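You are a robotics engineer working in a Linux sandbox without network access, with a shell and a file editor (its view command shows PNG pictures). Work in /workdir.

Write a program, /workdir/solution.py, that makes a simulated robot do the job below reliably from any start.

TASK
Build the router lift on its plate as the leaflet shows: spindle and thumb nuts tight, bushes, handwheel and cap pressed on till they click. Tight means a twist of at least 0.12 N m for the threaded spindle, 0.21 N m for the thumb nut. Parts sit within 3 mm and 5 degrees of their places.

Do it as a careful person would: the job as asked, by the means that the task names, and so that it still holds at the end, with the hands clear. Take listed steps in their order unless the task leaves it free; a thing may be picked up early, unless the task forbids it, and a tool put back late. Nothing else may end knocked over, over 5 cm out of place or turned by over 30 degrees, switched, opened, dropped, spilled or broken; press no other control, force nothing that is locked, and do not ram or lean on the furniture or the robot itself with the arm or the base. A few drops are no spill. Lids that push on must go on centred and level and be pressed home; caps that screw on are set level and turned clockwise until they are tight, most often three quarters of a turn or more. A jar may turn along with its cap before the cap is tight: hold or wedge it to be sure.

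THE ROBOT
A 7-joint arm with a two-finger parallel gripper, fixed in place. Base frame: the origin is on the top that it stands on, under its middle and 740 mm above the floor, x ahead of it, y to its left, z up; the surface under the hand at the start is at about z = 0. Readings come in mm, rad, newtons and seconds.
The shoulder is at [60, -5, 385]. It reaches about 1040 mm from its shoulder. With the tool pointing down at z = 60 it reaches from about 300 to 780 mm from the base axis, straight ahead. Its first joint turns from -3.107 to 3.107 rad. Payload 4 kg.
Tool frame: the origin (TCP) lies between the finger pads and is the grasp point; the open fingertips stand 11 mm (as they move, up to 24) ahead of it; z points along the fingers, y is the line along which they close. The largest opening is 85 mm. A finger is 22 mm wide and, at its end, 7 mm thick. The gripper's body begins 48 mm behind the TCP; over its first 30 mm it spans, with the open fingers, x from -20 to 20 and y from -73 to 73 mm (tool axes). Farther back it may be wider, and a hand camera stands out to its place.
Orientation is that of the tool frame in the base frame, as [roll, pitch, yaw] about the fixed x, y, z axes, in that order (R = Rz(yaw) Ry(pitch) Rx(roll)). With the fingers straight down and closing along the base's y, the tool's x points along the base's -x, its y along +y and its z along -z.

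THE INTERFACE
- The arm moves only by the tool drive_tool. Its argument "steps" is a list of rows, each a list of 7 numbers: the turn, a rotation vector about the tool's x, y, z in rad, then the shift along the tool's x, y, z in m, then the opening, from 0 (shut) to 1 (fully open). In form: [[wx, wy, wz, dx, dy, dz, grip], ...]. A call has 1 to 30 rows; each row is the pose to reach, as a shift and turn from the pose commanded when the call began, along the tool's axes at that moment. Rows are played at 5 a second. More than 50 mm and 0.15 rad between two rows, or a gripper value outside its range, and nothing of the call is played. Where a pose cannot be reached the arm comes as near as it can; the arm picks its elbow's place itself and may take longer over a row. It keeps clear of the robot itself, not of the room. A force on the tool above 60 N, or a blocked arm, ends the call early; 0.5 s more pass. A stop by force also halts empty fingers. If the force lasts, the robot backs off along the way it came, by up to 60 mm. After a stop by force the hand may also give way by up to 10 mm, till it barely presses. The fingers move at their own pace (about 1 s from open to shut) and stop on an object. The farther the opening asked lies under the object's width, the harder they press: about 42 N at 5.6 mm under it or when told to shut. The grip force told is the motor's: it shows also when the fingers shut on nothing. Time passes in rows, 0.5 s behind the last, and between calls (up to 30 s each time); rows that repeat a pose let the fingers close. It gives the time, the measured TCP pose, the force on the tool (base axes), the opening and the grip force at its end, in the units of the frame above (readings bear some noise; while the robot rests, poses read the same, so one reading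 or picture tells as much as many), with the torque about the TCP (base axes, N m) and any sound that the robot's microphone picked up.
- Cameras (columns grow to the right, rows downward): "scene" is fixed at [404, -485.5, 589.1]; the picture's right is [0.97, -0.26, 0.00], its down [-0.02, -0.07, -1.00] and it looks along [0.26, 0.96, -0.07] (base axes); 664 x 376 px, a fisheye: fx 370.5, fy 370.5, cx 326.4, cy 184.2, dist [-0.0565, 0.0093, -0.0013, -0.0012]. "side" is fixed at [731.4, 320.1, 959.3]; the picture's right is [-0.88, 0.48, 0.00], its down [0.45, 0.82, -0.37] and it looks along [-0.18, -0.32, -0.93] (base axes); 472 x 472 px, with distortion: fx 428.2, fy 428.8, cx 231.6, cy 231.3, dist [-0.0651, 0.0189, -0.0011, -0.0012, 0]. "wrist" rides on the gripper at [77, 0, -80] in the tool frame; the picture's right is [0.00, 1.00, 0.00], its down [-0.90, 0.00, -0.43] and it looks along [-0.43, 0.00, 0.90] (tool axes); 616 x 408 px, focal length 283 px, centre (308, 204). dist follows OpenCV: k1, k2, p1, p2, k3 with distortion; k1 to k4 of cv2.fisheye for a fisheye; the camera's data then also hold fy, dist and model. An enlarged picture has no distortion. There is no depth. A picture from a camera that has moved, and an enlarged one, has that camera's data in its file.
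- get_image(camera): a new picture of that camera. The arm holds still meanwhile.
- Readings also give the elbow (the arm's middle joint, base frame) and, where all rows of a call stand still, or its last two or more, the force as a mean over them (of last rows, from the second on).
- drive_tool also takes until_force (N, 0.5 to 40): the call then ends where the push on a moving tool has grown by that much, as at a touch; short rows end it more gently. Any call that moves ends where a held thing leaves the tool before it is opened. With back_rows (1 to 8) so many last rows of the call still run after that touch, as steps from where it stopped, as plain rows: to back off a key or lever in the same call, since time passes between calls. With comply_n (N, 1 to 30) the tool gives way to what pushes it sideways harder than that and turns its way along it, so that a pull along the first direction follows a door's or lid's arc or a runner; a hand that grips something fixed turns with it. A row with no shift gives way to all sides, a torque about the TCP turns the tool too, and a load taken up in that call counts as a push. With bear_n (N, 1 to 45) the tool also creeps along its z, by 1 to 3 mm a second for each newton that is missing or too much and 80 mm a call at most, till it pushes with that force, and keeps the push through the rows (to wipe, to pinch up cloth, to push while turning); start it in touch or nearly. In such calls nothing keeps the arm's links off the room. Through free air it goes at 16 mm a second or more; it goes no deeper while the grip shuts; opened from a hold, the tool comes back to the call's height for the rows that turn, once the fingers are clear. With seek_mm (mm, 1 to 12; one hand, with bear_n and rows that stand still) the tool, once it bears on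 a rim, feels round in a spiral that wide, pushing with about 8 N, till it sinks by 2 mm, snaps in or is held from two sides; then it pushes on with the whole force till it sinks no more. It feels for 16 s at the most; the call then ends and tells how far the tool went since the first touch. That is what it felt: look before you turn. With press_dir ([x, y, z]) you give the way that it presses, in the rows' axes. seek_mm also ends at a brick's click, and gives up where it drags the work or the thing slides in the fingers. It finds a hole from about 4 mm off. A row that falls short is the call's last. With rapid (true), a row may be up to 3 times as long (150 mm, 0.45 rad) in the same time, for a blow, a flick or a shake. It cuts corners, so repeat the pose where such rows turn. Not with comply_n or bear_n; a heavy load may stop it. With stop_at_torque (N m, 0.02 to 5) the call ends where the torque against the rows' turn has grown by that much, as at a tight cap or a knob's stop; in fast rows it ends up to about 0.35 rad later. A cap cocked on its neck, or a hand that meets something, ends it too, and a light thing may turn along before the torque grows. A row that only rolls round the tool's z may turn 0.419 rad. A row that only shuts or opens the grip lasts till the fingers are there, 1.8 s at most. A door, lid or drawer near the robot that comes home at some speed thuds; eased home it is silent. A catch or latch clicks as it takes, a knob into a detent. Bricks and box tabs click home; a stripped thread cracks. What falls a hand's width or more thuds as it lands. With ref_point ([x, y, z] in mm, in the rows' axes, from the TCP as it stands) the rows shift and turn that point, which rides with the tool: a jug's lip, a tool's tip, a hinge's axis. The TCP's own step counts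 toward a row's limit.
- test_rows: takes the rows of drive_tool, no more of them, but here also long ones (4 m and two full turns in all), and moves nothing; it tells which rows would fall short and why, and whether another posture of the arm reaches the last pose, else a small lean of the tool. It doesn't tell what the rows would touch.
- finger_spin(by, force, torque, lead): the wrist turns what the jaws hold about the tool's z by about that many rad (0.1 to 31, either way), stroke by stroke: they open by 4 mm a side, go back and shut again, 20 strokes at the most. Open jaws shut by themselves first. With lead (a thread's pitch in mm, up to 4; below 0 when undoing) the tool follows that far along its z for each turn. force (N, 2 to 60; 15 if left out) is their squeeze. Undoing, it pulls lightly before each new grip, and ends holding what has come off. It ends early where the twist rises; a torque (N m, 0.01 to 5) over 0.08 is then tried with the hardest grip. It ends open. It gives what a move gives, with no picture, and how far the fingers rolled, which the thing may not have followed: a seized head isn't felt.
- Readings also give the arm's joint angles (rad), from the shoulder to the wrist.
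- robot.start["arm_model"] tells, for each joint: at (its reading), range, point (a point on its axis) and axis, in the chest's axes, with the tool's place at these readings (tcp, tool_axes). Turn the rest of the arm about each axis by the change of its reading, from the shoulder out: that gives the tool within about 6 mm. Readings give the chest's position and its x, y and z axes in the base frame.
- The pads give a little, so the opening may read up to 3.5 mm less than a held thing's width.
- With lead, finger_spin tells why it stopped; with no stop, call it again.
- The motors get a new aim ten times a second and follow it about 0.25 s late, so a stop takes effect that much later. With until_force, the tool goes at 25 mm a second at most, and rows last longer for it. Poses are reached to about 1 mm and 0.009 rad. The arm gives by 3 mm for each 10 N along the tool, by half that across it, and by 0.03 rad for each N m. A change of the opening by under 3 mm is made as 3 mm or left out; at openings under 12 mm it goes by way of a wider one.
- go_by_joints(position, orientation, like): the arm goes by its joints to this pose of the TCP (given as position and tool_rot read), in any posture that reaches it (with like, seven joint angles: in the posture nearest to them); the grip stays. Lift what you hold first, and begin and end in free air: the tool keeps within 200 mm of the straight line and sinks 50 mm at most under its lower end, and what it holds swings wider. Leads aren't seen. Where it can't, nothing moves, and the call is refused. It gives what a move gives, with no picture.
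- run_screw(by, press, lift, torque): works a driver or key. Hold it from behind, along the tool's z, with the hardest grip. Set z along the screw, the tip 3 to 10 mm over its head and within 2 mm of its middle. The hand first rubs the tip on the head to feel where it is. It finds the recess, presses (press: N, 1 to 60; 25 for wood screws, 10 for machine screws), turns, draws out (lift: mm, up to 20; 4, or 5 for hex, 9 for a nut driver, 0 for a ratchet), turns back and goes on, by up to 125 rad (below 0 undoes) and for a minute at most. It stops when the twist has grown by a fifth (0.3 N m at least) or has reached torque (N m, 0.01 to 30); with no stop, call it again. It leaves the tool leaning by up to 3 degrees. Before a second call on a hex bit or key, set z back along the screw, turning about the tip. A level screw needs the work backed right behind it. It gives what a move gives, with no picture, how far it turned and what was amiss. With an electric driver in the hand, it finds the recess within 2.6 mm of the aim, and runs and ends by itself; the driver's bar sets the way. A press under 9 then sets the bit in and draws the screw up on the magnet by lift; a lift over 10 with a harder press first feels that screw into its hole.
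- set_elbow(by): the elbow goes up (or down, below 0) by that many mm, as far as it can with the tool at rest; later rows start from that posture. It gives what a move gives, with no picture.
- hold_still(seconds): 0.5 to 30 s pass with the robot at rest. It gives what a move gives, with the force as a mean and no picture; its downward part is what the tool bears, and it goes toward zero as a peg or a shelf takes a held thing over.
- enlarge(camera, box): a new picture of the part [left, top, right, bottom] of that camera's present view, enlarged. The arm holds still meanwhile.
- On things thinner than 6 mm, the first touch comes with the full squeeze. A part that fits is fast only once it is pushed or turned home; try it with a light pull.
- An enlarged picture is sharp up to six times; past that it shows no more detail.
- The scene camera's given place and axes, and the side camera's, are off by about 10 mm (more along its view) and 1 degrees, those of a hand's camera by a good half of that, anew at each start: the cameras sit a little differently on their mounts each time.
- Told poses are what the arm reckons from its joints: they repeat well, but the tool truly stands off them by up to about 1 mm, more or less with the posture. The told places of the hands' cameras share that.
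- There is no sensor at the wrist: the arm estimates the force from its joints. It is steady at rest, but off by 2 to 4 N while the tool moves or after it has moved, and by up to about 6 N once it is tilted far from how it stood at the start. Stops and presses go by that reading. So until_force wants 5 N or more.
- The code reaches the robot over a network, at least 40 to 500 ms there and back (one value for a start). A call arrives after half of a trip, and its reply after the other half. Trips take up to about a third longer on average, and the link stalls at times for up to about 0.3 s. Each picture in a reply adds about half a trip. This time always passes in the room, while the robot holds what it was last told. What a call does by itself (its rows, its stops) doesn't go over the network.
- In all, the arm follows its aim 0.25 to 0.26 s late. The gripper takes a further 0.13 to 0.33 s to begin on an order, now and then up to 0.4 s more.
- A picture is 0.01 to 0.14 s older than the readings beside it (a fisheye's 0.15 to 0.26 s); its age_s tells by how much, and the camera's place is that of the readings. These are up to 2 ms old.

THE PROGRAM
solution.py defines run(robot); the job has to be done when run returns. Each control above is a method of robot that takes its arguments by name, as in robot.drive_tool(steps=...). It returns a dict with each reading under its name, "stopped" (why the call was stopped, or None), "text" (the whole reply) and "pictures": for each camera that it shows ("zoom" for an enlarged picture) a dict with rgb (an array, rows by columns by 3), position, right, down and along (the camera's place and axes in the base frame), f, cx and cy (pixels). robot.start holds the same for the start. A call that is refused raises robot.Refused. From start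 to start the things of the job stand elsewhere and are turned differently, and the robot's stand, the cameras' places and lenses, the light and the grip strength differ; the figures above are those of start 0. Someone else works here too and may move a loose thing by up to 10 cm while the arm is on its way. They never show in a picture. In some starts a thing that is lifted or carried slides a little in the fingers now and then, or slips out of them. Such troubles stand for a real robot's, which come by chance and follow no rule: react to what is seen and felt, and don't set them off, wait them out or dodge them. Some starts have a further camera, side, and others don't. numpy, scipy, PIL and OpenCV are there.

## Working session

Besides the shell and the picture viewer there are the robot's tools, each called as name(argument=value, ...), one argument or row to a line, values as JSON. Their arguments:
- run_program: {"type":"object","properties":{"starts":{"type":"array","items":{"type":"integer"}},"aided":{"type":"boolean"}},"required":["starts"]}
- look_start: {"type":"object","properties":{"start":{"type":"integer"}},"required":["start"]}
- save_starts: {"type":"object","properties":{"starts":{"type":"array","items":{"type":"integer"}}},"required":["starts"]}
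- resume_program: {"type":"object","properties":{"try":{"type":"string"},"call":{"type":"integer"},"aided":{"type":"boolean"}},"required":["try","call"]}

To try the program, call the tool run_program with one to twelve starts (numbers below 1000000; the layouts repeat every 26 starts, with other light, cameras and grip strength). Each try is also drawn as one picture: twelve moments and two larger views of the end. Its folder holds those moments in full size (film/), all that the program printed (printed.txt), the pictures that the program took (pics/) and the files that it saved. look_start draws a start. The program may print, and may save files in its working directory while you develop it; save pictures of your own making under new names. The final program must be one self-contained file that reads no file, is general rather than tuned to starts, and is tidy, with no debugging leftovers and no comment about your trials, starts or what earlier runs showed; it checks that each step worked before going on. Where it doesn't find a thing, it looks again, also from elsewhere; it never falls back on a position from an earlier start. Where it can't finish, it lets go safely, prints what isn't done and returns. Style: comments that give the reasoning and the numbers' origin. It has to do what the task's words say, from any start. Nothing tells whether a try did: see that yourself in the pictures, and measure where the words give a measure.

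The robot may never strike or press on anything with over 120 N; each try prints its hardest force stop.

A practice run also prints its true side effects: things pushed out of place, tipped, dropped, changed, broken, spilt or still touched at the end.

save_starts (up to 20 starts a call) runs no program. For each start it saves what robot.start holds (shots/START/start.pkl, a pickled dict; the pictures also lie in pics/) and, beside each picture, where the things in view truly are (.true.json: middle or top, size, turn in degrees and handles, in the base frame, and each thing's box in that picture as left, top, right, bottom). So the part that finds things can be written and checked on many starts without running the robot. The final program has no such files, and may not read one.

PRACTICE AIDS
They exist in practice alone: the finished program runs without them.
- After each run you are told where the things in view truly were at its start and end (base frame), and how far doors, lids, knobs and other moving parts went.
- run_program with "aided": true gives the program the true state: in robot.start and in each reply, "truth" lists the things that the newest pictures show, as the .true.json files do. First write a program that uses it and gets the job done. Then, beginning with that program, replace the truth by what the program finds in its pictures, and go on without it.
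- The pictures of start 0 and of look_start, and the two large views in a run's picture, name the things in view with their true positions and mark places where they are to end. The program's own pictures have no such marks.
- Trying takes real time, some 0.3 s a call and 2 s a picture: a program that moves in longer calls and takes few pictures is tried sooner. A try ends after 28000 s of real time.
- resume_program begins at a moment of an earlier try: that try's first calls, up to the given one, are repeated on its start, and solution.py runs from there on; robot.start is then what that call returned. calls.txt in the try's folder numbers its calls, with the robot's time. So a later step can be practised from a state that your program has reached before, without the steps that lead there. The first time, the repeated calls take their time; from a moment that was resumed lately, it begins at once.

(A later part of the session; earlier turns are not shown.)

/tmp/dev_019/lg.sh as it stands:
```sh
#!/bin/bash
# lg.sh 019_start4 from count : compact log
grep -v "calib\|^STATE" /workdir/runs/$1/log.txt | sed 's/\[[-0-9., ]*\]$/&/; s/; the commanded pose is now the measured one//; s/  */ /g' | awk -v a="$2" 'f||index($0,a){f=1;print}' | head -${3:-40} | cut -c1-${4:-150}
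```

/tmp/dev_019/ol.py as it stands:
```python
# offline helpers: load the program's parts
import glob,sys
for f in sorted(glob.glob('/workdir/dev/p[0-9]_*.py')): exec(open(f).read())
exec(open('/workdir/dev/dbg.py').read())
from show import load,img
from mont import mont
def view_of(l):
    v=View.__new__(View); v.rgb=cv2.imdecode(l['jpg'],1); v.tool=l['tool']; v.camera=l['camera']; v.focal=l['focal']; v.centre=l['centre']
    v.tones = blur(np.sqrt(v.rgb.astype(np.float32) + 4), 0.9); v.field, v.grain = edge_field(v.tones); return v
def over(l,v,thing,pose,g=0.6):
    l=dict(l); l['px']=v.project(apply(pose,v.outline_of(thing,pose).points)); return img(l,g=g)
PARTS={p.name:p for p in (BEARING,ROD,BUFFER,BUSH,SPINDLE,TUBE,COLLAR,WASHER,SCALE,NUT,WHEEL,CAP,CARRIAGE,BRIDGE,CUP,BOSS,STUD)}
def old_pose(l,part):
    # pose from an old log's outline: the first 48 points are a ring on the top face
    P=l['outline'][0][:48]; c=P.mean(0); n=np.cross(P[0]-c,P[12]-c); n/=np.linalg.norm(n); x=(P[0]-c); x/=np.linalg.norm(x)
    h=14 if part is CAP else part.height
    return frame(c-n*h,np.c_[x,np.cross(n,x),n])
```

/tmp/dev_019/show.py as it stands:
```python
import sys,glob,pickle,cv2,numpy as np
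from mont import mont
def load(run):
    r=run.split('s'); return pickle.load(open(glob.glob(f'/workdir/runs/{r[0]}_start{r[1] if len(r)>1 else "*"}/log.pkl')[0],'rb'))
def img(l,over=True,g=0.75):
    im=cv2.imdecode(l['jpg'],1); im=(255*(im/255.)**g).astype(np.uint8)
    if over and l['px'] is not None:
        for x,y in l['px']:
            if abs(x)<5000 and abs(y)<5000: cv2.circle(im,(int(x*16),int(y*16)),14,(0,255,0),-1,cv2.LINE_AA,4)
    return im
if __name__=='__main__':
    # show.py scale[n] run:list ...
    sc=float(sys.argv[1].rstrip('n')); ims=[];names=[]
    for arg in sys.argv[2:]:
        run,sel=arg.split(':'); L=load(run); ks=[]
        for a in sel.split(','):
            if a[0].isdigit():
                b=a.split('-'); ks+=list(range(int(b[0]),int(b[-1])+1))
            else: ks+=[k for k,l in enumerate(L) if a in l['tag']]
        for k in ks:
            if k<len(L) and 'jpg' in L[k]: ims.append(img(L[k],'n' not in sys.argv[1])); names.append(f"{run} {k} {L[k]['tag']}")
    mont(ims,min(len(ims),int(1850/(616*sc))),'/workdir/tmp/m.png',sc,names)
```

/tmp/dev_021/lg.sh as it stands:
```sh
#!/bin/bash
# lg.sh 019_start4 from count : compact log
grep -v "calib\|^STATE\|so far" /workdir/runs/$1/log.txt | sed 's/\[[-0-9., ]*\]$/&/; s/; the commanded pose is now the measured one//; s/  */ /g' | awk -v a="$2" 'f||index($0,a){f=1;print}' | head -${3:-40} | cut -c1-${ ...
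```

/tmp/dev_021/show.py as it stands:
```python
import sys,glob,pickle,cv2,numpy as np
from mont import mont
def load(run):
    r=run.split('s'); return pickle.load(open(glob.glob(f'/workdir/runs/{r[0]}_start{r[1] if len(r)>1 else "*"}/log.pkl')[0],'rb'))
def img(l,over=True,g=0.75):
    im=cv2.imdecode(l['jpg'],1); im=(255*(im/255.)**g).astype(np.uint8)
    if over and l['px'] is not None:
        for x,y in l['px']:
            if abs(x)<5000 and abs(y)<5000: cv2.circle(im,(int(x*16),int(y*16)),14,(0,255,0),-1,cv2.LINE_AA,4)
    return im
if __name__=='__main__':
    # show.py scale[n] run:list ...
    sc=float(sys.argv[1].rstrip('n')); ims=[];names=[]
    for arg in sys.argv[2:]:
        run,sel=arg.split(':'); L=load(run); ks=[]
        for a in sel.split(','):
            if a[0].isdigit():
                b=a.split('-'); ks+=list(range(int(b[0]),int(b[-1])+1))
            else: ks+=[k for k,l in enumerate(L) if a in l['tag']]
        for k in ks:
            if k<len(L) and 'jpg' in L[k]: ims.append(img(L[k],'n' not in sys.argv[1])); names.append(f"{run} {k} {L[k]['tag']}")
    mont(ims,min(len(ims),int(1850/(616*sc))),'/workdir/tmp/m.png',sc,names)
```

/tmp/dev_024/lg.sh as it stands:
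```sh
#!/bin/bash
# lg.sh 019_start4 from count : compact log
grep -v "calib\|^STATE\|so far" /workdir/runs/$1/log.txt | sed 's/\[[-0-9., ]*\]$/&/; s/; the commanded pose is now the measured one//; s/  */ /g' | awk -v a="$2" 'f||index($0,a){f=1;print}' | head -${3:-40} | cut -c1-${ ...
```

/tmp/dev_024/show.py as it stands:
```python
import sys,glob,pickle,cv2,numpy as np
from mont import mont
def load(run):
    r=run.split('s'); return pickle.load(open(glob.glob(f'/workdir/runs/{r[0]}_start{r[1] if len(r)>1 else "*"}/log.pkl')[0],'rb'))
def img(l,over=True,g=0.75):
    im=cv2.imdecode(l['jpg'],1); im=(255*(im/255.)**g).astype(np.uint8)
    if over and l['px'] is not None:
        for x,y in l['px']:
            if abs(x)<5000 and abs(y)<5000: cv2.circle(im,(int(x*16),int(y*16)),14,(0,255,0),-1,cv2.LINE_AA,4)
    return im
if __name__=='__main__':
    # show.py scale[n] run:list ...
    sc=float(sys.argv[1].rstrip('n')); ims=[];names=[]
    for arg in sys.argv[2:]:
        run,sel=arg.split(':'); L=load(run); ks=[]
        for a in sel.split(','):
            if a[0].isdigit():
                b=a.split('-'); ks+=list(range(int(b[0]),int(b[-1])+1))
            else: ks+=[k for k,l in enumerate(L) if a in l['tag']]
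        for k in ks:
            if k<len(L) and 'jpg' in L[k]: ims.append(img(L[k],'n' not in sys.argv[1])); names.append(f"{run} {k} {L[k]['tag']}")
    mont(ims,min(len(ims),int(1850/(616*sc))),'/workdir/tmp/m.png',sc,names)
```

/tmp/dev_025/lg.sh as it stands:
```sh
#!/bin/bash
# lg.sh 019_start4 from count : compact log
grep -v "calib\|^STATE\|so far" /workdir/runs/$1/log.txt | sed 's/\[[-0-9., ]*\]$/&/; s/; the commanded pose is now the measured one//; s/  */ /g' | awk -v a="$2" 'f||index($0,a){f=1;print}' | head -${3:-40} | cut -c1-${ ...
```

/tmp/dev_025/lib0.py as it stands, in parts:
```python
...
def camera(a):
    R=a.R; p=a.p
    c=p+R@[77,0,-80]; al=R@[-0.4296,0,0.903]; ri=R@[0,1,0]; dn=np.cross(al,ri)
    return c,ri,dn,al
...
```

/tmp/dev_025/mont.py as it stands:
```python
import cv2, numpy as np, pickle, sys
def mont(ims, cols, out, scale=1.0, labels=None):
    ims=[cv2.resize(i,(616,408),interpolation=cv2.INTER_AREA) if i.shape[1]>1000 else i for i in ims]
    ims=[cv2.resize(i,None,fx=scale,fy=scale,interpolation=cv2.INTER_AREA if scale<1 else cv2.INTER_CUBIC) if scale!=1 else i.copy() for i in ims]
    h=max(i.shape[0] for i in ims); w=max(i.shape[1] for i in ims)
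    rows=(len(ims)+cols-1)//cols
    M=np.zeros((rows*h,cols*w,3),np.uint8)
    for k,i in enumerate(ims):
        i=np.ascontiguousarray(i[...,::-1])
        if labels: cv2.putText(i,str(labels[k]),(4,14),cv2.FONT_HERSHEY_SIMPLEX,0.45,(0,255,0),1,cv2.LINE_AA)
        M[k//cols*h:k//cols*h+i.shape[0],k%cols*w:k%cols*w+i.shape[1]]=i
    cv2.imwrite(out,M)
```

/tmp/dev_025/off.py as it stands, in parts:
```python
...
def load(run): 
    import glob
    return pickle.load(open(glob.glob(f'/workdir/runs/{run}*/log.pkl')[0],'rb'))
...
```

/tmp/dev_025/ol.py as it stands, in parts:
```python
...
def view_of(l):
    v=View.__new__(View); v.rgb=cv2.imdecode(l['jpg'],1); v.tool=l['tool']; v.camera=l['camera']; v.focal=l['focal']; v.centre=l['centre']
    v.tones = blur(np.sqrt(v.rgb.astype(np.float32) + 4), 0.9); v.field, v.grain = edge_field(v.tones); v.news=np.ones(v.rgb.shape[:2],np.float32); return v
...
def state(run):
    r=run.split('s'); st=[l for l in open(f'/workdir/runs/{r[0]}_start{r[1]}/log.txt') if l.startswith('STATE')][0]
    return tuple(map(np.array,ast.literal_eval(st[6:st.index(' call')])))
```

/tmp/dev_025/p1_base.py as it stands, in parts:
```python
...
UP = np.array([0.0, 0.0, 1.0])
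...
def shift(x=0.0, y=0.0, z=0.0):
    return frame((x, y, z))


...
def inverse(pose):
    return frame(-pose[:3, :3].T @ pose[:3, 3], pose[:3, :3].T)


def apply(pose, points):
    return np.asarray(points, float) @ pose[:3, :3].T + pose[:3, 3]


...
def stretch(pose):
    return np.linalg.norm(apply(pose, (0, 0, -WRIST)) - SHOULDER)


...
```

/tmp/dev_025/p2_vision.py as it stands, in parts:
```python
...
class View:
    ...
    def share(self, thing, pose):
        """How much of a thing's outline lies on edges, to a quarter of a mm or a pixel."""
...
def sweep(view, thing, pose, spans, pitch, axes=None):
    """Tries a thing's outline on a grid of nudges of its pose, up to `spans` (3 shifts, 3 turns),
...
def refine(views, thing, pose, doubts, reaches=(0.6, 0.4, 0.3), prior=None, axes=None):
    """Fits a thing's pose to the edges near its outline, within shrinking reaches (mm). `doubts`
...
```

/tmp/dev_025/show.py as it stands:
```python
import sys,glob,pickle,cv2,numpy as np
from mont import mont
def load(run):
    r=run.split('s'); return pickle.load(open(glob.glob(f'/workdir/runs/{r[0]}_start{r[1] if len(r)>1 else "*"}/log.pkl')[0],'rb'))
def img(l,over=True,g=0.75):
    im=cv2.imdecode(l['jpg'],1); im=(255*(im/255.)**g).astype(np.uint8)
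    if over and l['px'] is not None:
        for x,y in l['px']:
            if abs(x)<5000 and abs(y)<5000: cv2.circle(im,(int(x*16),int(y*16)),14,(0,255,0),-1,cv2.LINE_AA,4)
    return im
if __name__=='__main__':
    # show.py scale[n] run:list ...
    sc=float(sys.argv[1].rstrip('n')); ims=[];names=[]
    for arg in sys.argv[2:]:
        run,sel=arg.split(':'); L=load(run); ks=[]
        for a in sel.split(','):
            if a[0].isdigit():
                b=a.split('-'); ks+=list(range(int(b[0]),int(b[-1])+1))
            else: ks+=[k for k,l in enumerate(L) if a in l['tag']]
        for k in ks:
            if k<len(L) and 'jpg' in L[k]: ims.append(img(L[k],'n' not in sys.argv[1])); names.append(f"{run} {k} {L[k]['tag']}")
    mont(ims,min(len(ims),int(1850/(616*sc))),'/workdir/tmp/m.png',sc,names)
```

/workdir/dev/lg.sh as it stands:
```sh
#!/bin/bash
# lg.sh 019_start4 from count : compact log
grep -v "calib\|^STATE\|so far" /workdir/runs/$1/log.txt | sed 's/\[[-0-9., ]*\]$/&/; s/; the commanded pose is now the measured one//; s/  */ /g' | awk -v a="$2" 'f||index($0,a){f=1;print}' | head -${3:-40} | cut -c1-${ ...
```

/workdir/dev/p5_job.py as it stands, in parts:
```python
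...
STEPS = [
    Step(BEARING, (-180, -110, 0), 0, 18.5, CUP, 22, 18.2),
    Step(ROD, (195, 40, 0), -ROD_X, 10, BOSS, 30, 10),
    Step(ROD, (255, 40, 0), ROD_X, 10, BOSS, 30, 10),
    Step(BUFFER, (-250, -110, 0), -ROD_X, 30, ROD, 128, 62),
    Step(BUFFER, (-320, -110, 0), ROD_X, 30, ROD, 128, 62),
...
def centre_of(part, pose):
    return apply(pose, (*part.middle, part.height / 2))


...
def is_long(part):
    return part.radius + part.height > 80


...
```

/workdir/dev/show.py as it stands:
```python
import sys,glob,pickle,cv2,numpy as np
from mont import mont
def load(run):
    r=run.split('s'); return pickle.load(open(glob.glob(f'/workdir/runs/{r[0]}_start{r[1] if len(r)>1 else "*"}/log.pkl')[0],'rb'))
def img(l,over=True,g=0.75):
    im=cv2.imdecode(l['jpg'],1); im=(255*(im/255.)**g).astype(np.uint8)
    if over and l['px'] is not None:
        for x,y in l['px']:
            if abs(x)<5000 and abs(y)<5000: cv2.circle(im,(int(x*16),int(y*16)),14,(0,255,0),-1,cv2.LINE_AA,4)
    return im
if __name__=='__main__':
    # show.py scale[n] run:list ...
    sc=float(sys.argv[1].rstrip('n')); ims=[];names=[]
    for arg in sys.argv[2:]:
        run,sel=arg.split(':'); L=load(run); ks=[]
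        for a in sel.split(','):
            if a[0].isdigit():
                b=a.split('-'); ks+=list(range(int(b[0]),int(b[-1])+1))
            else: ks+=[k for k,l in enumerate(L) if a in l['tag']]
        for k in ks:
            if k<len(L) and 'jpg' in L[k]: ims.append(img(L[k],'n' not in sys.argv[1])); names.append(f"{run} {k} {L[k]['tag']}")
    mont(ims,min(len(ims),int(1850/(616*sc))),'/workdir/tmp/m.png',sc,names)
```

```bash
cd /workdir/dev; python3 show.py 1 025s62:88,89,95,96,97,98,103,104,111 >/dev/null; cp ../tmp/m.png ../tmp/m1.png; python3 show.py 1 025s63:132,133,134,140,141,end >/dev/null; grep -h "down True\|seek" ../runs/025_start*/log.txt | grep -B1 seek | cut -c1-110
```

```text
[245] c526 seek 182.422 177.121 [-0.398 -0.273] [ 0.4 -0.9 -0.1]
[84] c182 down True 58.769 [-1.7  0.2  0.2]
[85] c183 seek 58.769 42.639 [-3.37   0.355] [-8.1 -3.8 11.1]
[98] c211 down True 60.329 [-2.3 -1.4  1. ]
[99] c212 seek 60.329 43.072 [-0.987 -0.578] [-0.1 -1.   2.6]
[84] c184 down True 59.104 [ 0.4 -0.5  1.8]
[85] c185 seek 59.104 42.463 [-1.328  1.66 ] [-7.5 -7.7  8.9]
[121] c271 down True 61.805 [-1.6  1.   3.5]
[122] c272 seek 61.805 61.505 [-0.629  3.064] [-2.3 -4.7  7.4]
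[126] c278 down True 62.024 [ 0.  -0.4  2.6]
[127] c279 seek 62.024 61.824 [-2.076  1.762] [ 3.7 -8.1  9.4]
[131] c285 down True 62.194 [-0.4 -0.9  1.9]
[132] c286 seek 62.194 61.847 [-1.487  1.409] [-1.6 -1.4  7.4]
[160] c371 down True 60.056 [-1.   0.5  3.8]
[161] c372 seek 60.056 41.478 [-1.064 -1.687] [0.7 1.4 1.7]
[91] c198 down True 58.595 [-0.4 -1.4 -0.7]
[92] c199 seek 58.595 43.004 [-2.7    0.484] [-2.6 -4.7  9.9]
[245] c564 down True 60.226 [-1.3  0.6  2.4]
[246] c565 seek 60.226 42.338 [-0.805 -0.15 ] [1.2 1.1 0.9]
```

View /workdir/tmp/m1.png

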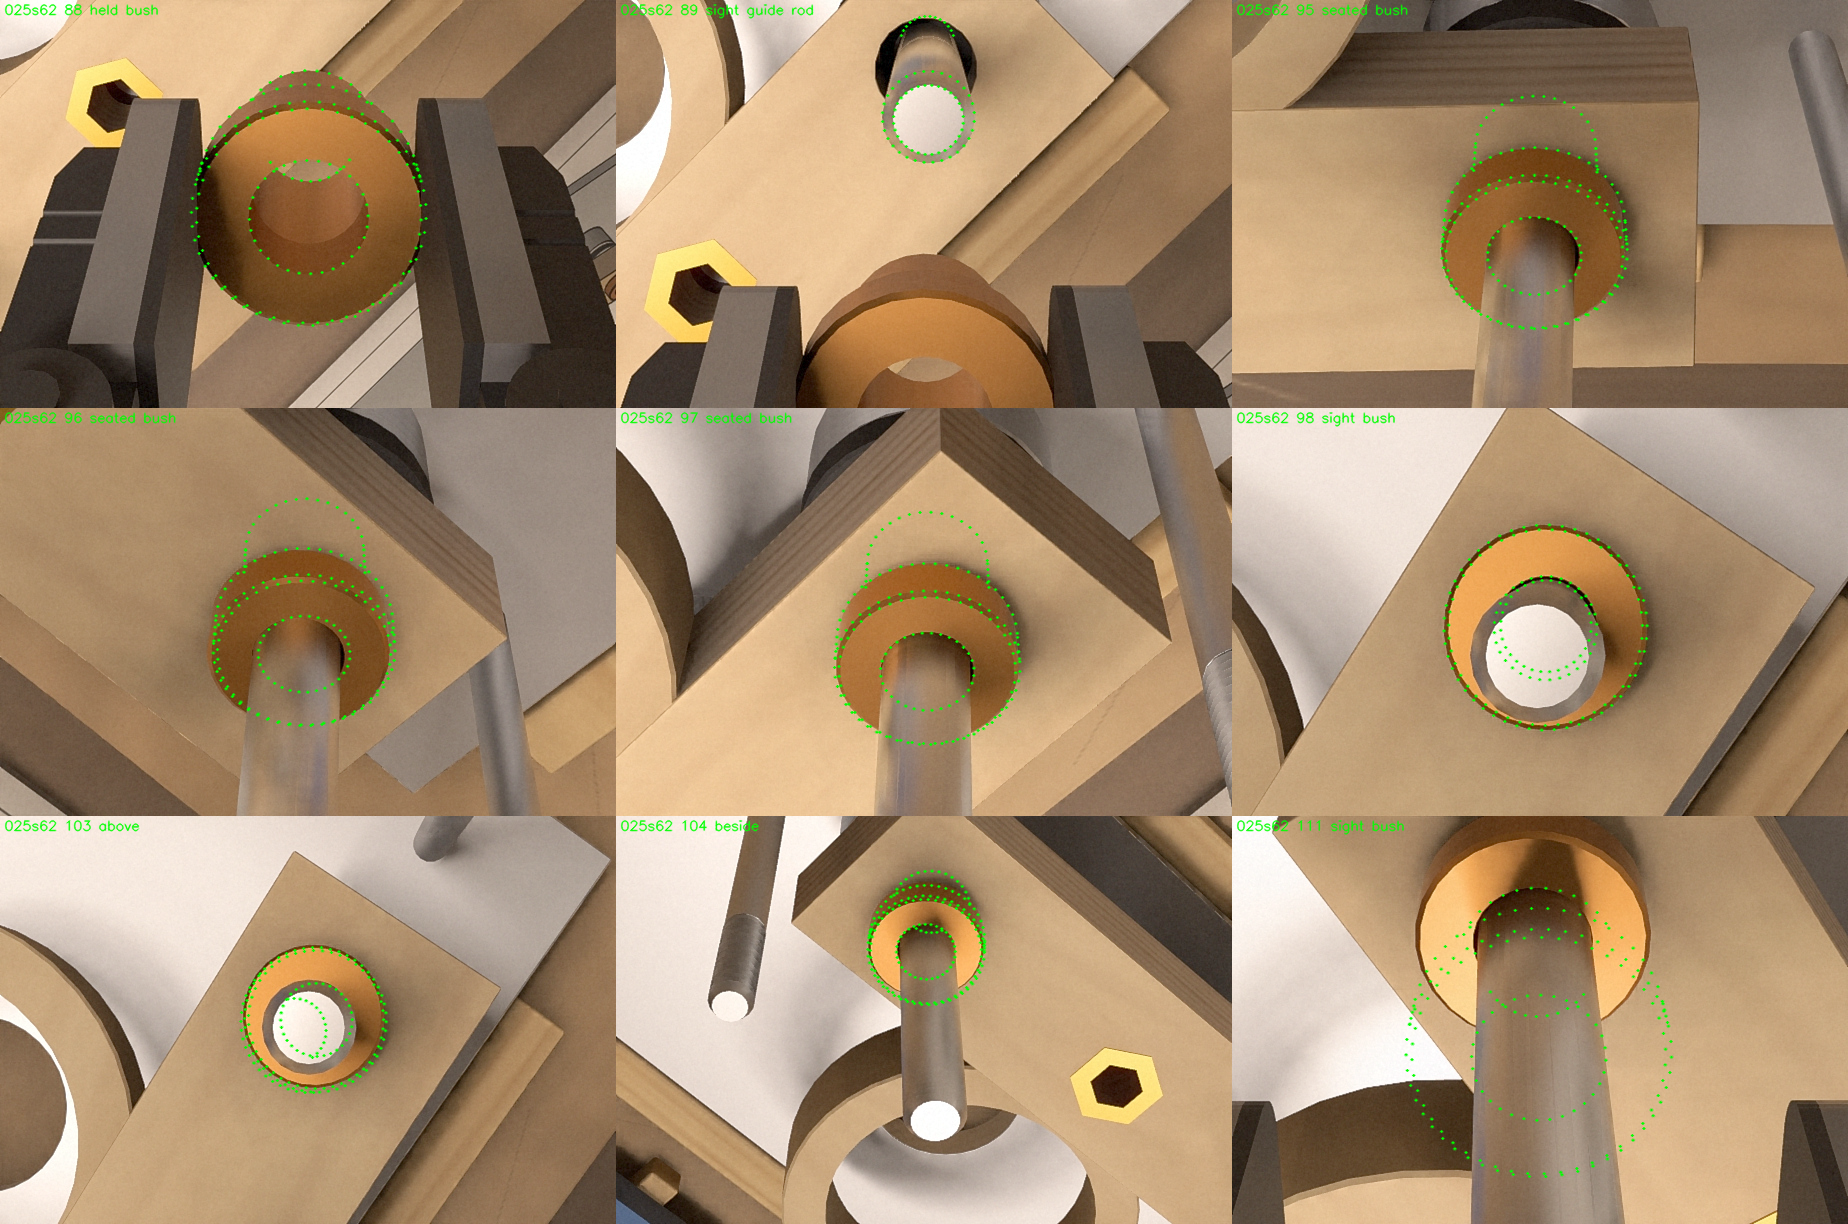

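View /workdir/tmp/m.png

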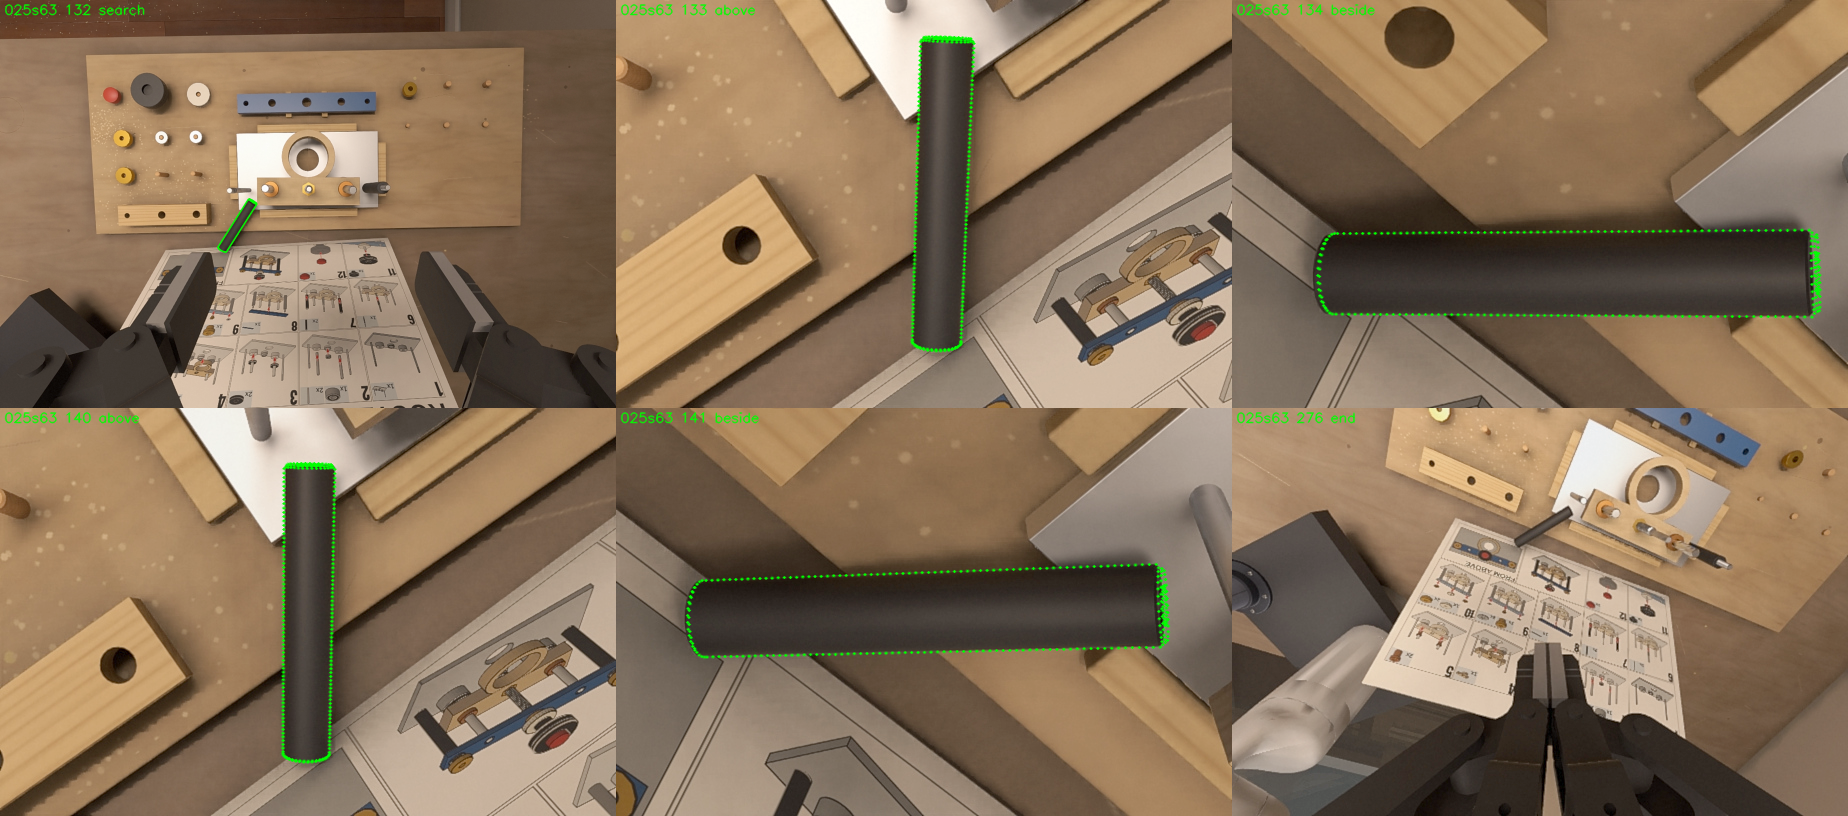

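```bash
cd /workdir/dev; ./lg.sh 025_start58 "STEP 6" 125 150; ./lg.sh 025_start58 "STEP 14" 30 150
```

```text
STEP 6 bush call 165 t 289.0 real 367 
[75] c170 leaflet
[76] c172 sight bush 0.963 [ 0.706 -1.242 -0.071]
[77] c172 grasps 26 26 14.375
[78] c172 plan 11.609 14.0 -2.392 0.25 9.997
[79] c174 sight bush 0.94 [-0.561 -0.171 -0.001]
[80] c177 gripped 24.9 39.0 0.25 9.997 -2.392
[81] c180 held bush [1.038 0.927 0.927] [ 0.005 -0.063 -0.356] [ 0.004 -0.005 0. ] 24.9
[82] c181 sight guide rod 0.873 [-0.082 -0.791 0.049]
[83] c183 entry False 121.304 [0.507 0.235] [0. 0.6 0.8]
[84] c184 down True 59.104 [ 0.4 -0.5 1.8]
 <185 drive_tool> the tool went since the first touch: [-1.6, 2.0, 0.0] [-0.017, 0.778, 0.054, 1.887, -0.227, 0.229, 0.283] [577.2, -22.3, 105.4]
[85] c185 seek 59.104 42.463 [-1.328 1.66 ] [-7.5 -7.7 8.9]
 <189 drive_tool> heard: snap [0.038, 0.86, 0.152, 1.576, -0.185, 0.717, 0.194] [583.3, -24.0, 111.4]
[86] c189 press -0.549 [-8.2 0.7 26.4] True 18.0 1.6
[87] c190 pressed 17.7 0.1
[88] c194 seated bush 0.353 [ 1.125 0.056 -0.784]
STEP 7 bush call 194 t 360.5 real 575 
[89] c199 leaflet
[90] c201 sight bush 1.0 [ 0.811 -1.629 -0.062]
[91] c201 grasps 18 18 14.109
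[92] c201 plan 14.109 14.0 -2.448 0.45 9.998
[93] c203 sight bush 0.957 [-0.113 0.015 -0.344]
[94] c206 gripped 24.9 38.8 0.45 9.998 -2.448
 <208 drive_tool> stopped in row 4: the held thing left the tool [-0.049, 1.196, 0.192, 0.606, -0.216, 0.904, 0.073] [887.5, -80.0, 189.1]
TROUBLE the arm stopped: stopped in row 4: the held thing left the tool
[95] c213 sight bush 1.0 [ 1.183 -1.598 -0.06 ]
[96] c213 grasps 18 18 14.375
[97] c213 plan 14.109 14.0 -2.448 0.45 9.998
[98] c215 sight bush 0.933 [-0.224 0.448 -0.049]
[99] c218 gripped 23.2 38.3 0.45 9.998 -2.448
 <219 drive_tool> stopped in row 5: the held thing left the tool [-0.054, 1.306, 0.162, 0.658, -0.213, 0.737, 0.094] [887.6, -80.2, 96.2]
TROUBLE the arm stopped: stopped in row 5: the held thing left the tool
[100] c227 search 0 []
[101] c229 sight bush 0.944 [-0.334 -1.572 -0.076]
[102] c229 grasps 18 18 15.117
[103] c229 plan 15.117 14.0 -2.449 0.45 9.998
[104] c231 sight bush 0.914 [-0.119 -0.013 -0.418]
[105] c234 gripped 23.2 39.0 0.45 9.998 -2.449
 <236 drive_tool> stopped in row 5: the held thing left the tool [-0.073, 1.194, 0.106, 0.609, -0.126, 0.894, 0.051] [887.9, -81.6, 189.2]
TROUBLE the arm stopped: stopped in row 5: the held thing left the tool
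[106] c241 sight bush 0.242 [-1.085 -1.92 -0.004]
[107] c246 search 4 [91.539 90.824 86.883]
[108] c250 above [0.842 0.838 0.879 0.847 0.865 1. 0.886 0.649 0.878 0.871 0.859]
[109] c250 beside 1.0 [-325.334 -217.532 -8.355] 0.027
[110] c254 above [0.246 0.315 0.219 0.515 0.241 0.507 0.218 0.407 0.228 0.455]
[111] c254 beside 0.515 [ -68.59 -126.701 24.862] 1.692
[112] c258 above [0.379 0.308 0.348 0.462 0.513 0.575 0.603 0.385 0.38 0.493]
[113] c258 beside 0.603 [ -46.358 -115.401 11.074] 1.156
[114] c258 grasps 420 30 42.125
[115] c258 plan 19.375 14.0 -2.421 0.634 9.984
[116] c261 sight bush 0.556 [2.738 1.313 0.104]
[117] c264 gripped 18.0 39.2 0.634 9.984 -2.421
[118] c267 held bush [0.593 0.47 0.377] [ 0.283 -0.155 0.06 ] [ 0.004 -0.003 -0. ] 18.0
[119] c268 sight guide rod 0.868 [0.286 0.52 0.064]
[120] c270 entry False 120.705 [-0.367 -0.228] [-1.7 0.1 -0.2]
[121] c271 down True 61.805 [-1.6 1. 3.5]
 <272 drive_tool> the tool went since the first touch: [-0.4, 3.1, -0.4] [-0.782, 1.077, -0.806, 1.799, 0.129, 0.639, 1.721] [496.6, 55.2, 124.3]
[122] c272 seek 61.805 61.505 [-0.629 3.064] [-2.3 -4.7 7.4]
[123] c274 held bush [0.53 0.458 0.354] [ 0.035 -0.011 -0.37 ] [ 0.001 -0.012 -0. ] 17.7
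[124] c275 sight guide rod 0.787 [-0.124 0.489 0.069]
[125] c277 entry False 120.925 [-0.112 0.072] [-0.8 0.4 2.3]
[126] c278 down True 62.024 [ 0. -0.4 2.6]
 <279 drive_tool> the tool went since the first touch: [-2.2, 2.2, -0.2] [-0.792, 1.089, -0.826, 1.792, 0.162, 0.658, 1.733] [494.6, 53.9, 123.9]
[127] c279 seek 62.024 61.824 [-2.076 1.762] [ 3.7 -8.1 9.4]
[128] c281 held bush [0.478 0.433 0.336] [ 0.156 -0.011 -0.264] [-0.003 -0.014 0. ] 17.7
[129] c282 sight guide rod 0.645 [ 0.229 -0.174 0.035]
[130] c284 entry False 121.094 [ 0.063 -0.837] [0.7 1.3 0.5]
[131] c285 down True 62.194 [-0.4 -0.9 1.9]
 <286 drive_tool> the tool went since the first touch: [-1.2, 2.4, -0.4] [-0.824, 1.121, -0.848, 1.789, 0.164, 0.661, 1.726] [495.2, 52.9, 123.0]
[132] c286 seek 62.194 61.847 [-1.487 1.409] [-1.6 -1.4 7.4]
TROUBLE it finds no way in
[133] c297 search 7 [91.521 91.503 89.922]
[134] c301 above [1.155 1.1 1.092 1.157 0.929 0.822 0.922 1.219 0.709 0.97 1.157]
[135] c301 beside 1.219 [-324.734 -217.748 11.243] 3.123
[136] c301 grasps 420 14 29.375
[137] c301 plan 14.359 14.0 -1.67 0.95 27.225
[138] c304 sight bush 0.876 [ 2.477 0.231 -0.087]
[139] c307 gripped 23.2 38.6 0.95 27.225 -1.67
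[140] c320 above [1.503 1.509 1.501 0.561 0.523 0.689 0.438 0.516 0.545]
[141] c320 beside 1.509 [ 1.66 -216.713 11.217] 1.432
[142] c320 grasps 40 30 24.859
[143] c320 plan 21.375 14.0 3.078 0.002 18.35
[144] c323 sight bush 0.928 [ 0.255 -0.416 0.509]
[145] c326 gripped 23.2 38.6 0.002 18.35 -3.205
[146] c340 above [1.47 1.442 0.621 1.443 0.405 0.57 0.599 0.579 0.414]
[147] c340 beside 1.47 [ -1.857 -214.777 10.277] 1.426
[148] c340 grasps 40 30 23.125
[149] c340 plan 10.867 14.0 3.134 0.95 24.916
[150] c343 sight bush 0.848 [-0.645 0.882 -0.12 ]
[151] c346 gripped 23.2 38.8 0.95 24.916 -3.149
[152] c358 sight bush 0.888 [ 0.92 -0.061 -0.117]
[153] c358 grasps 420 294 49.375
[154] c358 plan 49.375 14.0 -2.091 0.002 9.967
[155] c361 sight bush 0.978 [ 0.283 0.762 -0.554]
[156] c364 gripped 24.9 38.6 0.002 9.967 -2.091
[157] c367 held bush [0.968 0.868 0.863] [-0.211 -0.096 0.317] [ 0.002 -0.004 0. ] 24.9
[158] c368 sight guide rod 0.825 [0.194 0.995 0.05 ]
[159] c370 entry False 120.756 [0.56 0.026] [-0.8 -1. 1.4]
[160] c371 down True 60.056 [-1. 0.5 3.8]
 <372 drive_tool> the tool went since the first touch: [-2.0, -1.0, -18.7] [-0.016, 0.771, -0.229, 1.902, 0.363, 0.49, 1.096] [494.6, 59.7, 104.3]
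 <372 drive_tool> stopped in row 2: it sank and bears again, or is held from two sides [-0.016, 0.771, -0.229, 1.902, 0.363, 0.49, 1.096] [494.6, 59.7
[161] c372 seek 60.056 41.478 [-1.064 -1.687] [0.7 1.4 1.7]
 <376 drive_tool> heard: snap [-0.038, 0.771, -0.258, 1.862, 0.347, 0.56, 1.117] [497.2, 60.1, 111.8]
[162] c376 press -0.149 [-1.6 1.3 1.2] True 18.3 0.2
[163] c377 pressed 18.3 0.1
[164] c381 seated bush 0.656 [0.816 0.808 2.576]
[165] c383 seated bush 0.28 [1.008 1.004 3.116]
[166] c385 seated bush 0.653 [-0.087 0.987 2.414]
TROUBLE it doesn't sit in its place
[167] c388 sight bush 0.752 [0.617 2.364 0.011]
[168] c390 seated bush 0.635 [0.751 0.719 3.121]
[169] c392 seated bush 0.429 [1.288 1.293 2.297]
STEP 8 threaded spindle call 392 t 881.6 real 1345 
[170] c398 leaflet
[171] c400 sight threaded spindle 0.969 [-0.679 2.044 0.004]
[172] c400 grasps 42 42 49.375
[173] c400 plan 49.375 14.0 -1.604 -0.0 67.0
[174] c404 sight threaded spindle 0.918 [-0.682 0.095 0.025]
[175] c407 gripped 11.6 38.9 -0.0 67.0 -1.604
[176] c410 held threaded spindle [0.553 0.462 0.424] [-0.38 0.024 0.934] [ 0.006 0.004 -0. ] 11.6
[177] c411 sight carriage 0.92 [ 0.499 1.487 -0.005]
[178] c413 entry False 52.336 [ 0.17 -0.163] [ 1. -0.1 3.7]
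[179] c414 down False 30.834 [-0.5 1.3 -2.6]
 <415 finger_spin> fingers rolled: 16.93 [0.578, 0.904, 0.909, 1.742, -0.864, 0.96, -2.894] [538.9, 18.7, 145.3]
STEP 14 pillar washer call 563 t 1320.8 real 1954 
[244] c568 leaflet
[245] c570 sight pillar washer 0.818 [-1.844 -0.512 0.054]
[246] c570 grasps 42 42 10.117
[247] c570 plan 10.117 14.0 -2.727 -0.0 5.5
[248] c572 sight pillar washer 0.929 [ 0.146 -0.396 0.179]
[249] c575 gripped 20.3 38.9 -0.0 5.5 -2.727
[250] c580 held pillar washer [0.894 0.794 0.8 ] [ 0.276 -0.105 -0.632] [ 0. -0.004 0. ] 20.3
[251] c581 sight stud 0.643 [-0.836 0.041 0.036]
[252] c583 entry False 132.477 [0.005 0.951] [-4.2 2.4 2.9]
[253] c584 down False 131.177 [-3.9 2.3 4.6]
[254] c588 seated pillar washer 0.858 [-0.243 -0.655 -0.223]
STEP 15 scale ring call 588 t 1367.5 real 2032 
[255] c593 leaflet
[256] c595 sight scale ring 0.791 [-1.69 -0.792 0.314]
[257] c595 grasps 42 42 22.594
[258] c595 plan 12.117 14.0 -2.323 -0.0 7.0
[259] c597 sight scale ring 0.568 [-0.01 -0.02 0.059]
[260] c600 gripped 38.9 38.2 -0.0 7.0 -2.323
[261] c603 held scale ring [0.872 0.771 0.762] [ 0.223 -0.108 -0.56 ] [-0. 0.001 -0. ] 38.9
[262] c604 sight threaded spindle 0.684 [ 0.074 -0.3 0.06 ]
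[263] c606 entry False 157.419 [-0.018 0.233] [-2.1 -1.1 0.4]
[264] c607 down False 137.321 [-1.5 -1.2 3.5]
[265] c611 seated scale ring 0.807 [-0.007 -0.449 0.59 ]
STEP 16 thumb nut call 611 t 1405.2 real 2087 
[266] c616 leaflet
[267] c618 sight thumb nut 0.848 [-1.686 -0.82 0.047]
[268] c618 grasps 42 42 17.594
[269] c618 plan 15.125 14.0 -1.571 -0.0 10.0
[270] c620 sight thumb nut 0.782 [-0.02 -0.056 -0.287]
```

```bash
cd /workdir/dev; python3 show.py 1 025s58:107,108,109,116,118,134,135,164,167 >/dev/null
```

```text
(no output)
```

View /workdir/tmp/m.png

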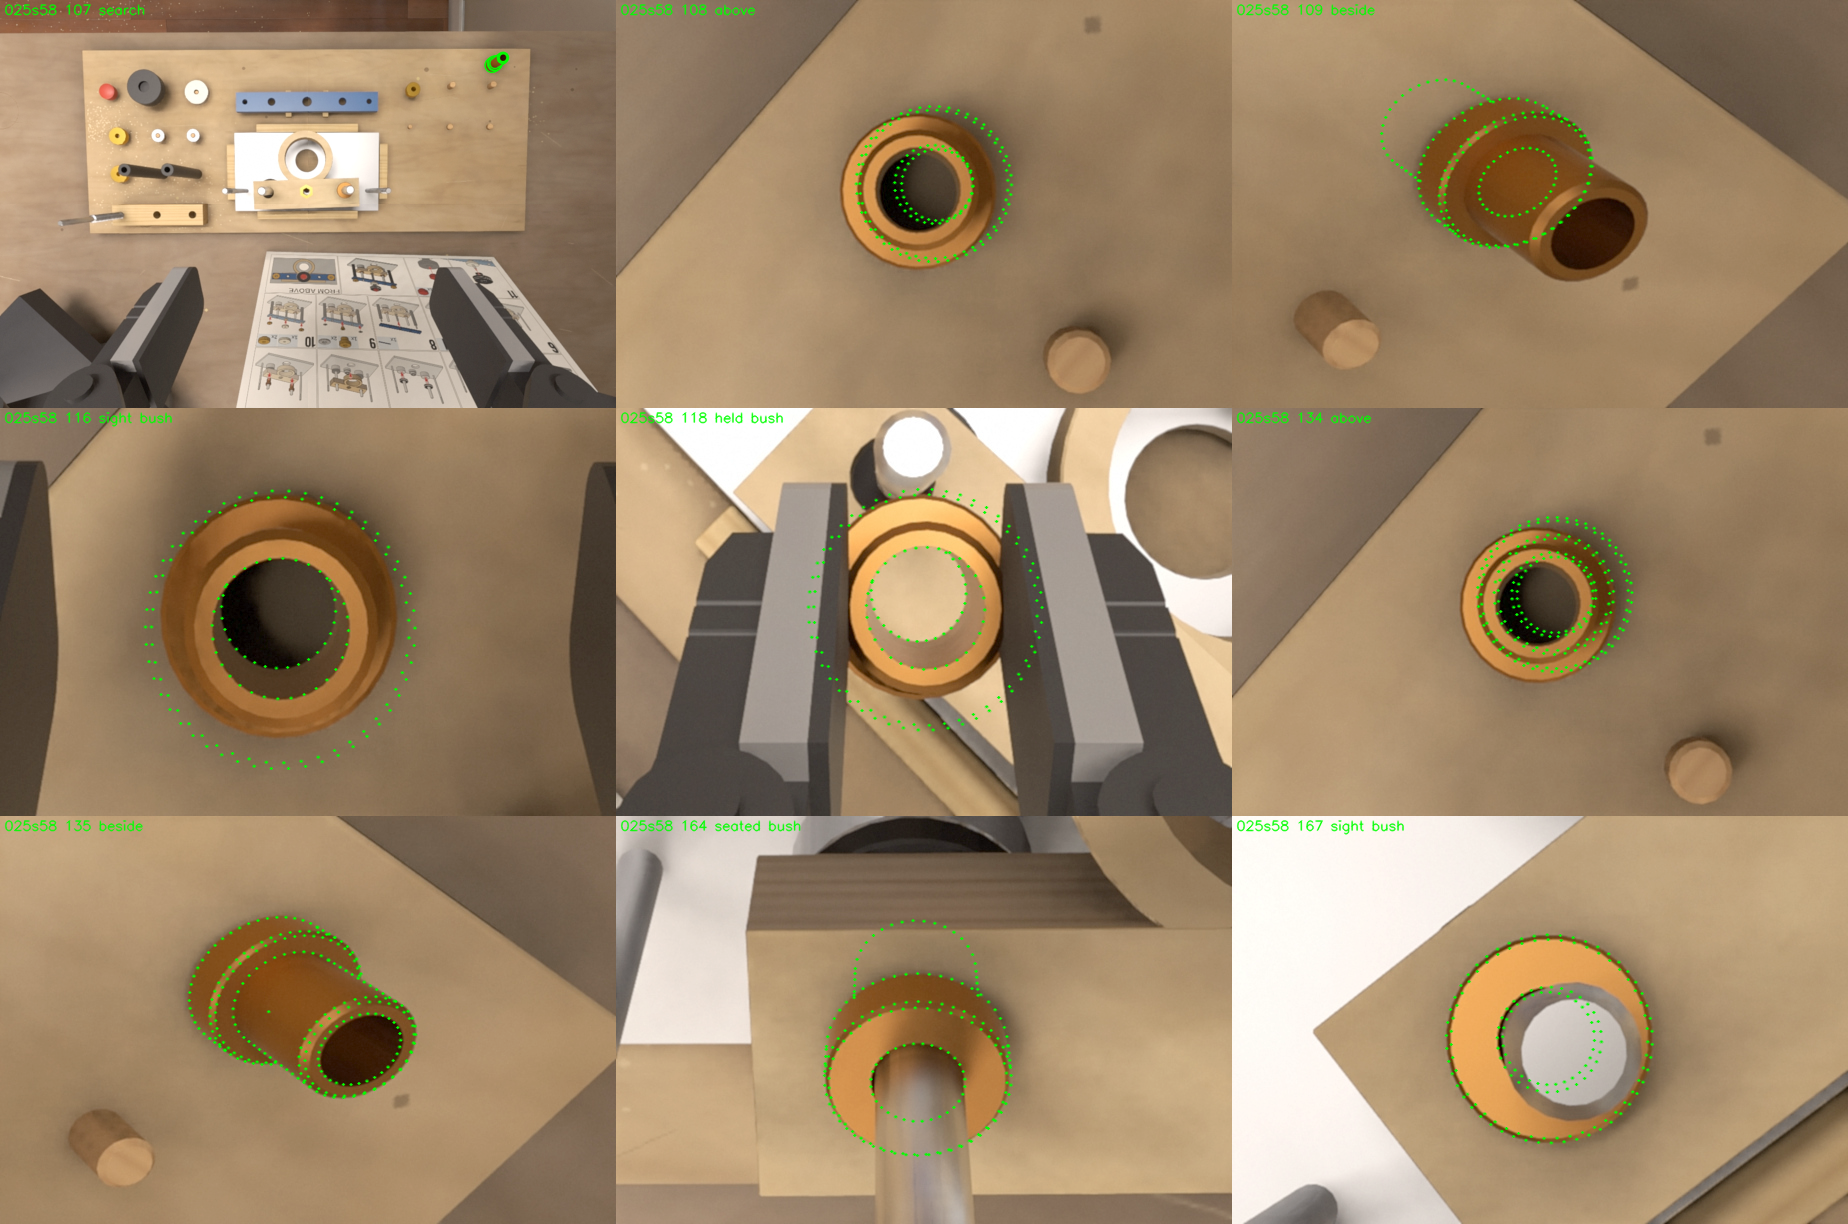

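```bash
cd /workdir/dev && cat > d9.py <<'E'
exec(open('ol.py').read())
import os
for d in sorted(glob.glob('/workdir/runs/02[45]_start*')):
    r=os.path.basename(d).replace('_start','s')
    if not os.path.exists(d+'/log.pkl'): continue
    L=load(r); plate,mount=state(r); step=None; stepof={}
    for ln in open(d+'/log.txt'):
        if ln.startswith('STEP'): step=int(ln.split()[1])
        elif ln.startswith('['): stepof[int(ln[1:ln.index(']')])]=step
    seen=[]
    for i,l in enumerate(L):
        if l['tag']=='beside' and l['values'][0]>0.95:
            part=STEPS[stepof[i]].part; c=centre_of(part,l['pose'])
            if any(np.linalg.norm(c-s)<5 for s in seen) or is_long(part): continue
            seen.append(c)
            A,B=view_of(L[i-1]),view_of(l); out=[]
            for v in (A,B):
                ax=shift(*c); p=sweep(v,part,l['pose'],(4,4,0,0,0,0),0.3,ax); p=refine([v],part,p,(2,2,0,0,0,0),axes=ax); out.append((centre_of(part,p),v.share(part,p)))
            across=np.cross(UP,B.camera[:3,3]-A.camera[:3,3]); across/=np.linalg.norm(across)
            ray=apply(inverse(B.camera),c); rayA=apply(inverse(A.camera),c)
            print(r,i,part.name.ljust(15),c.round(),'across',round((out[1][0]-out[0][0])@across,2),'shares',round(out[0][1],2),round(out[1][1],2),'B off axis',(ray[:2]/ray[2]).round(2),'A',(rayA[:2]/rayA[2]).round(2),'stretch',round(stretch(A.tool)),round(stretch(B.tool)))
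E
python3 d9.py
```

```text
024s26 19 thrust bearing  [467. -55.  51.] across -0.13 shares 0.71 0.7 B off axis [0.01 0.16] A [-0.   -0.15] stretch 358 451
024s26 26 thrust bearing  [621. 100.  33.] across -0.24 shares 0.61 0.51 B off axis [0.   0.13] A [-0.02 -0.15] stretch 440 602
024s26 32 thrust bearing  [644. 100.  32.] across 3.67 shares 0.74 0.53 B off axis [0.08 0.15] A [ 0.02 -0.23] stretch 443 604
024s26 46 thrust bearing  [660.  68.  26.] across -0.01 shares 0.78 0.85 B off axis [0.   0.14] A [ 0.01 -0.14] stretch 476 640
024s26 149 bush            [446.   4.  73.] across -0.06 shares 0.95 0.73 B off axis [0.02 0.19] A [ 0.   -0.16] stretch 266 423
024s26 183 bush            [512. -95.  74.] across -0.21 shares 0.76 0.46 B off axis [0.03 0.07] A [ 0.04 -0.17] stretch 334 480
024s27 68 rubber buffer   [735. -75.  24.] across -0.34 shares 0.87 0.85 B off axis [-0.12  0.06] A [-0.   -0.16] stretch 551 714
024s27 97 bush            [790. -58.  34.] across 0.15 shares 0.79 0.84 B off axis [-0.17  0.06] A [ 0.   -0.16] stretch 604 713
024s27 104 bush            [691. 173.  30.] across -0.21 shares 0.71 0.75 B off axis [-0.    0.08] A [-0.02 -0.16] stretch 527 688
024s27 210 pillar washer   [594. -29. 149.] across -0.38 shares 0.9 0.8 B off axis [-0.    0.13] A [-0.02 -0.15] stretch 417 616
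024s27 217 pillar washer   [594. -14. 149.] across -0.18 shares 0.92 0.81 B off axis [-0.01  0.12] A [-0.02 -0.16] stretch 419 564
024s27 247 scale ring      [528. 276.  29.] across -0.02 shares 0.64 0.75 B off axis [0.   0.11] A [ 0.   -0.16] stretch 425 590
024s27 279 thumb nut       [397.  86.  21.] across -0.31 shares 0.79 0.57 B off axis [0.   0.09] A [-0.01 -0.16] stretch 317 409
024s27 296 thumb nut       [466.  92. 153.] across 0.25 shares 0.83 0.68 B off axis [0.03 0.13] A [ 0.01 -0.18] stretch 303 443
024s27 324 thumb nut       [687. 177.  21.] across -0.47 shares 0.72 0.59 B off axis [-0.    0.09] A [-0.   -0.16] stretch 531 692
024s27 352 thumb nut       [615. -56. 157.] across -0.47 shares 0.83 0.75 B off axis [-0.    0.16] A [-0.05 -0.14] stretch 444 639
024s27 378 handwheel       [502. 200.  38.] across -0.15 shares 0.73 0.62 B off axis [-0.   0.1] A [-0.01 -0.15] stretch 376 540
024s27 405 hub cap         [541.  18. 205.] across 0.04 shares 1.0 1.0 B off axis [0.01 0.1 ] A [-0.01 -0.17] stretch 377 513
024s30 106 bush            [ 888. -104.   30.] across -0.0 shares 0.7 0.83 B off axis [-0.51  0.01] A [ 0.   -0.18] stretch 692 713
024s30 218 pillar washer   [492. 267.  21.] across -0.16 shares 0.8 0.88 B off axis [-0.01  0.12] A [-0.01 -0.14] stretch 390 555
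024s30 237 scale ring      [522. 100.  35.] across 0.1 shares 0.71 0.8 B off axis [-0.01  0.12] A [-0.01 -0.13] stretch 358 520
024s30 243 scale ring      [504. 201.  24.] across 0.25 shares 0.8 0.76 B off axis [-0.    0.13] A [-0.   -0.14] stretch 370 537
024s32 19 thrust bearing  [743. -38.  30.] across 0.16 shares 0.93 0.91 B off axis [0.01 0.1 ] A [-0.01 -0.15] stretch 558 713
024s32 75 rubber buffer   [643. -35.  34.] across -0.59 shares 0.75 0.89 B off axis [-0.01  0.1 ] A [-0.01 -0.16] stretch 459 681
024s32 121 bush            [791. -48.  33.] across 0.09 shares 0.88 0.94 B off axis [-0.17  0.06] A [-0.01 -0.15] stretch 607 715
024s32 211 brass collar    [731.  43.  28.] across 0.26 shares 0.86 0.86 B off axis [-0.01  0.11] A [-0.01 -0.15] stretch 554 714
024s32 311 hub cap         [614. -55. 176.] across 2.28 shares 0.96 0.14 B off axis [-0.01  0.02] A [ 0.05 -0.17] stretch 447 622
024s34 22 thrust bearing  [722. -72.  25.] across 0.79 shares 0.84 0.88 B off axis [-0.    0.11] A [-0.   -0.14] stretch 542 701
024s34 43 thrust bearing  [ 714. -123.   25.] across 0.63 shares 0.76 0.91 B off axis [0.   0.12] A [-0.01 -0.14] stretch 538 701
024s34 128 bush            [ 887. -154.   39.] across 0.66 shares 0.89 0.86 B off axis [ 0.55 -0.05] A [-0.04 -0.08] stretch 705 715
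024s35 100 bush            [816.  30.  33.] across 0.41 shares 0.93 0.93 B off axis [0.24 0.04] A [ 0.   -0.15] stretch 636 713
024s36 230 scale ring      [552. 176.  24.] across 0.39 shares 0.84 0.81 B off axis [0.02 0.12] A [-0.   -0.14] stretch 410 570
025s58 109 bush            [923. -60.  11.] across 1.05 shares 0.81 0.51 B off axis [ 0.63 -0.05] A [ 0.   -0.06] stretch 709 714
025s58 135 bush            [923. -59.  31.] across 0.83 shares 0.68 0.71 B off axis [ 0.67 -0.02] A [ 0.   -0.06] stretch 709 713
025s58 141 bush            [692. 172.  31.] across 0.77 shares 0.71 0.91 B off axis [0.01 0.14] A [-0.01 -0.16] stretch 527 687
025s62 113 bush            [581. -94.  74.] across -0.71 shares 0.66 0.67 B off axis [0.  0.1] A [ 0.01 -0.15] stretch 406 617
```

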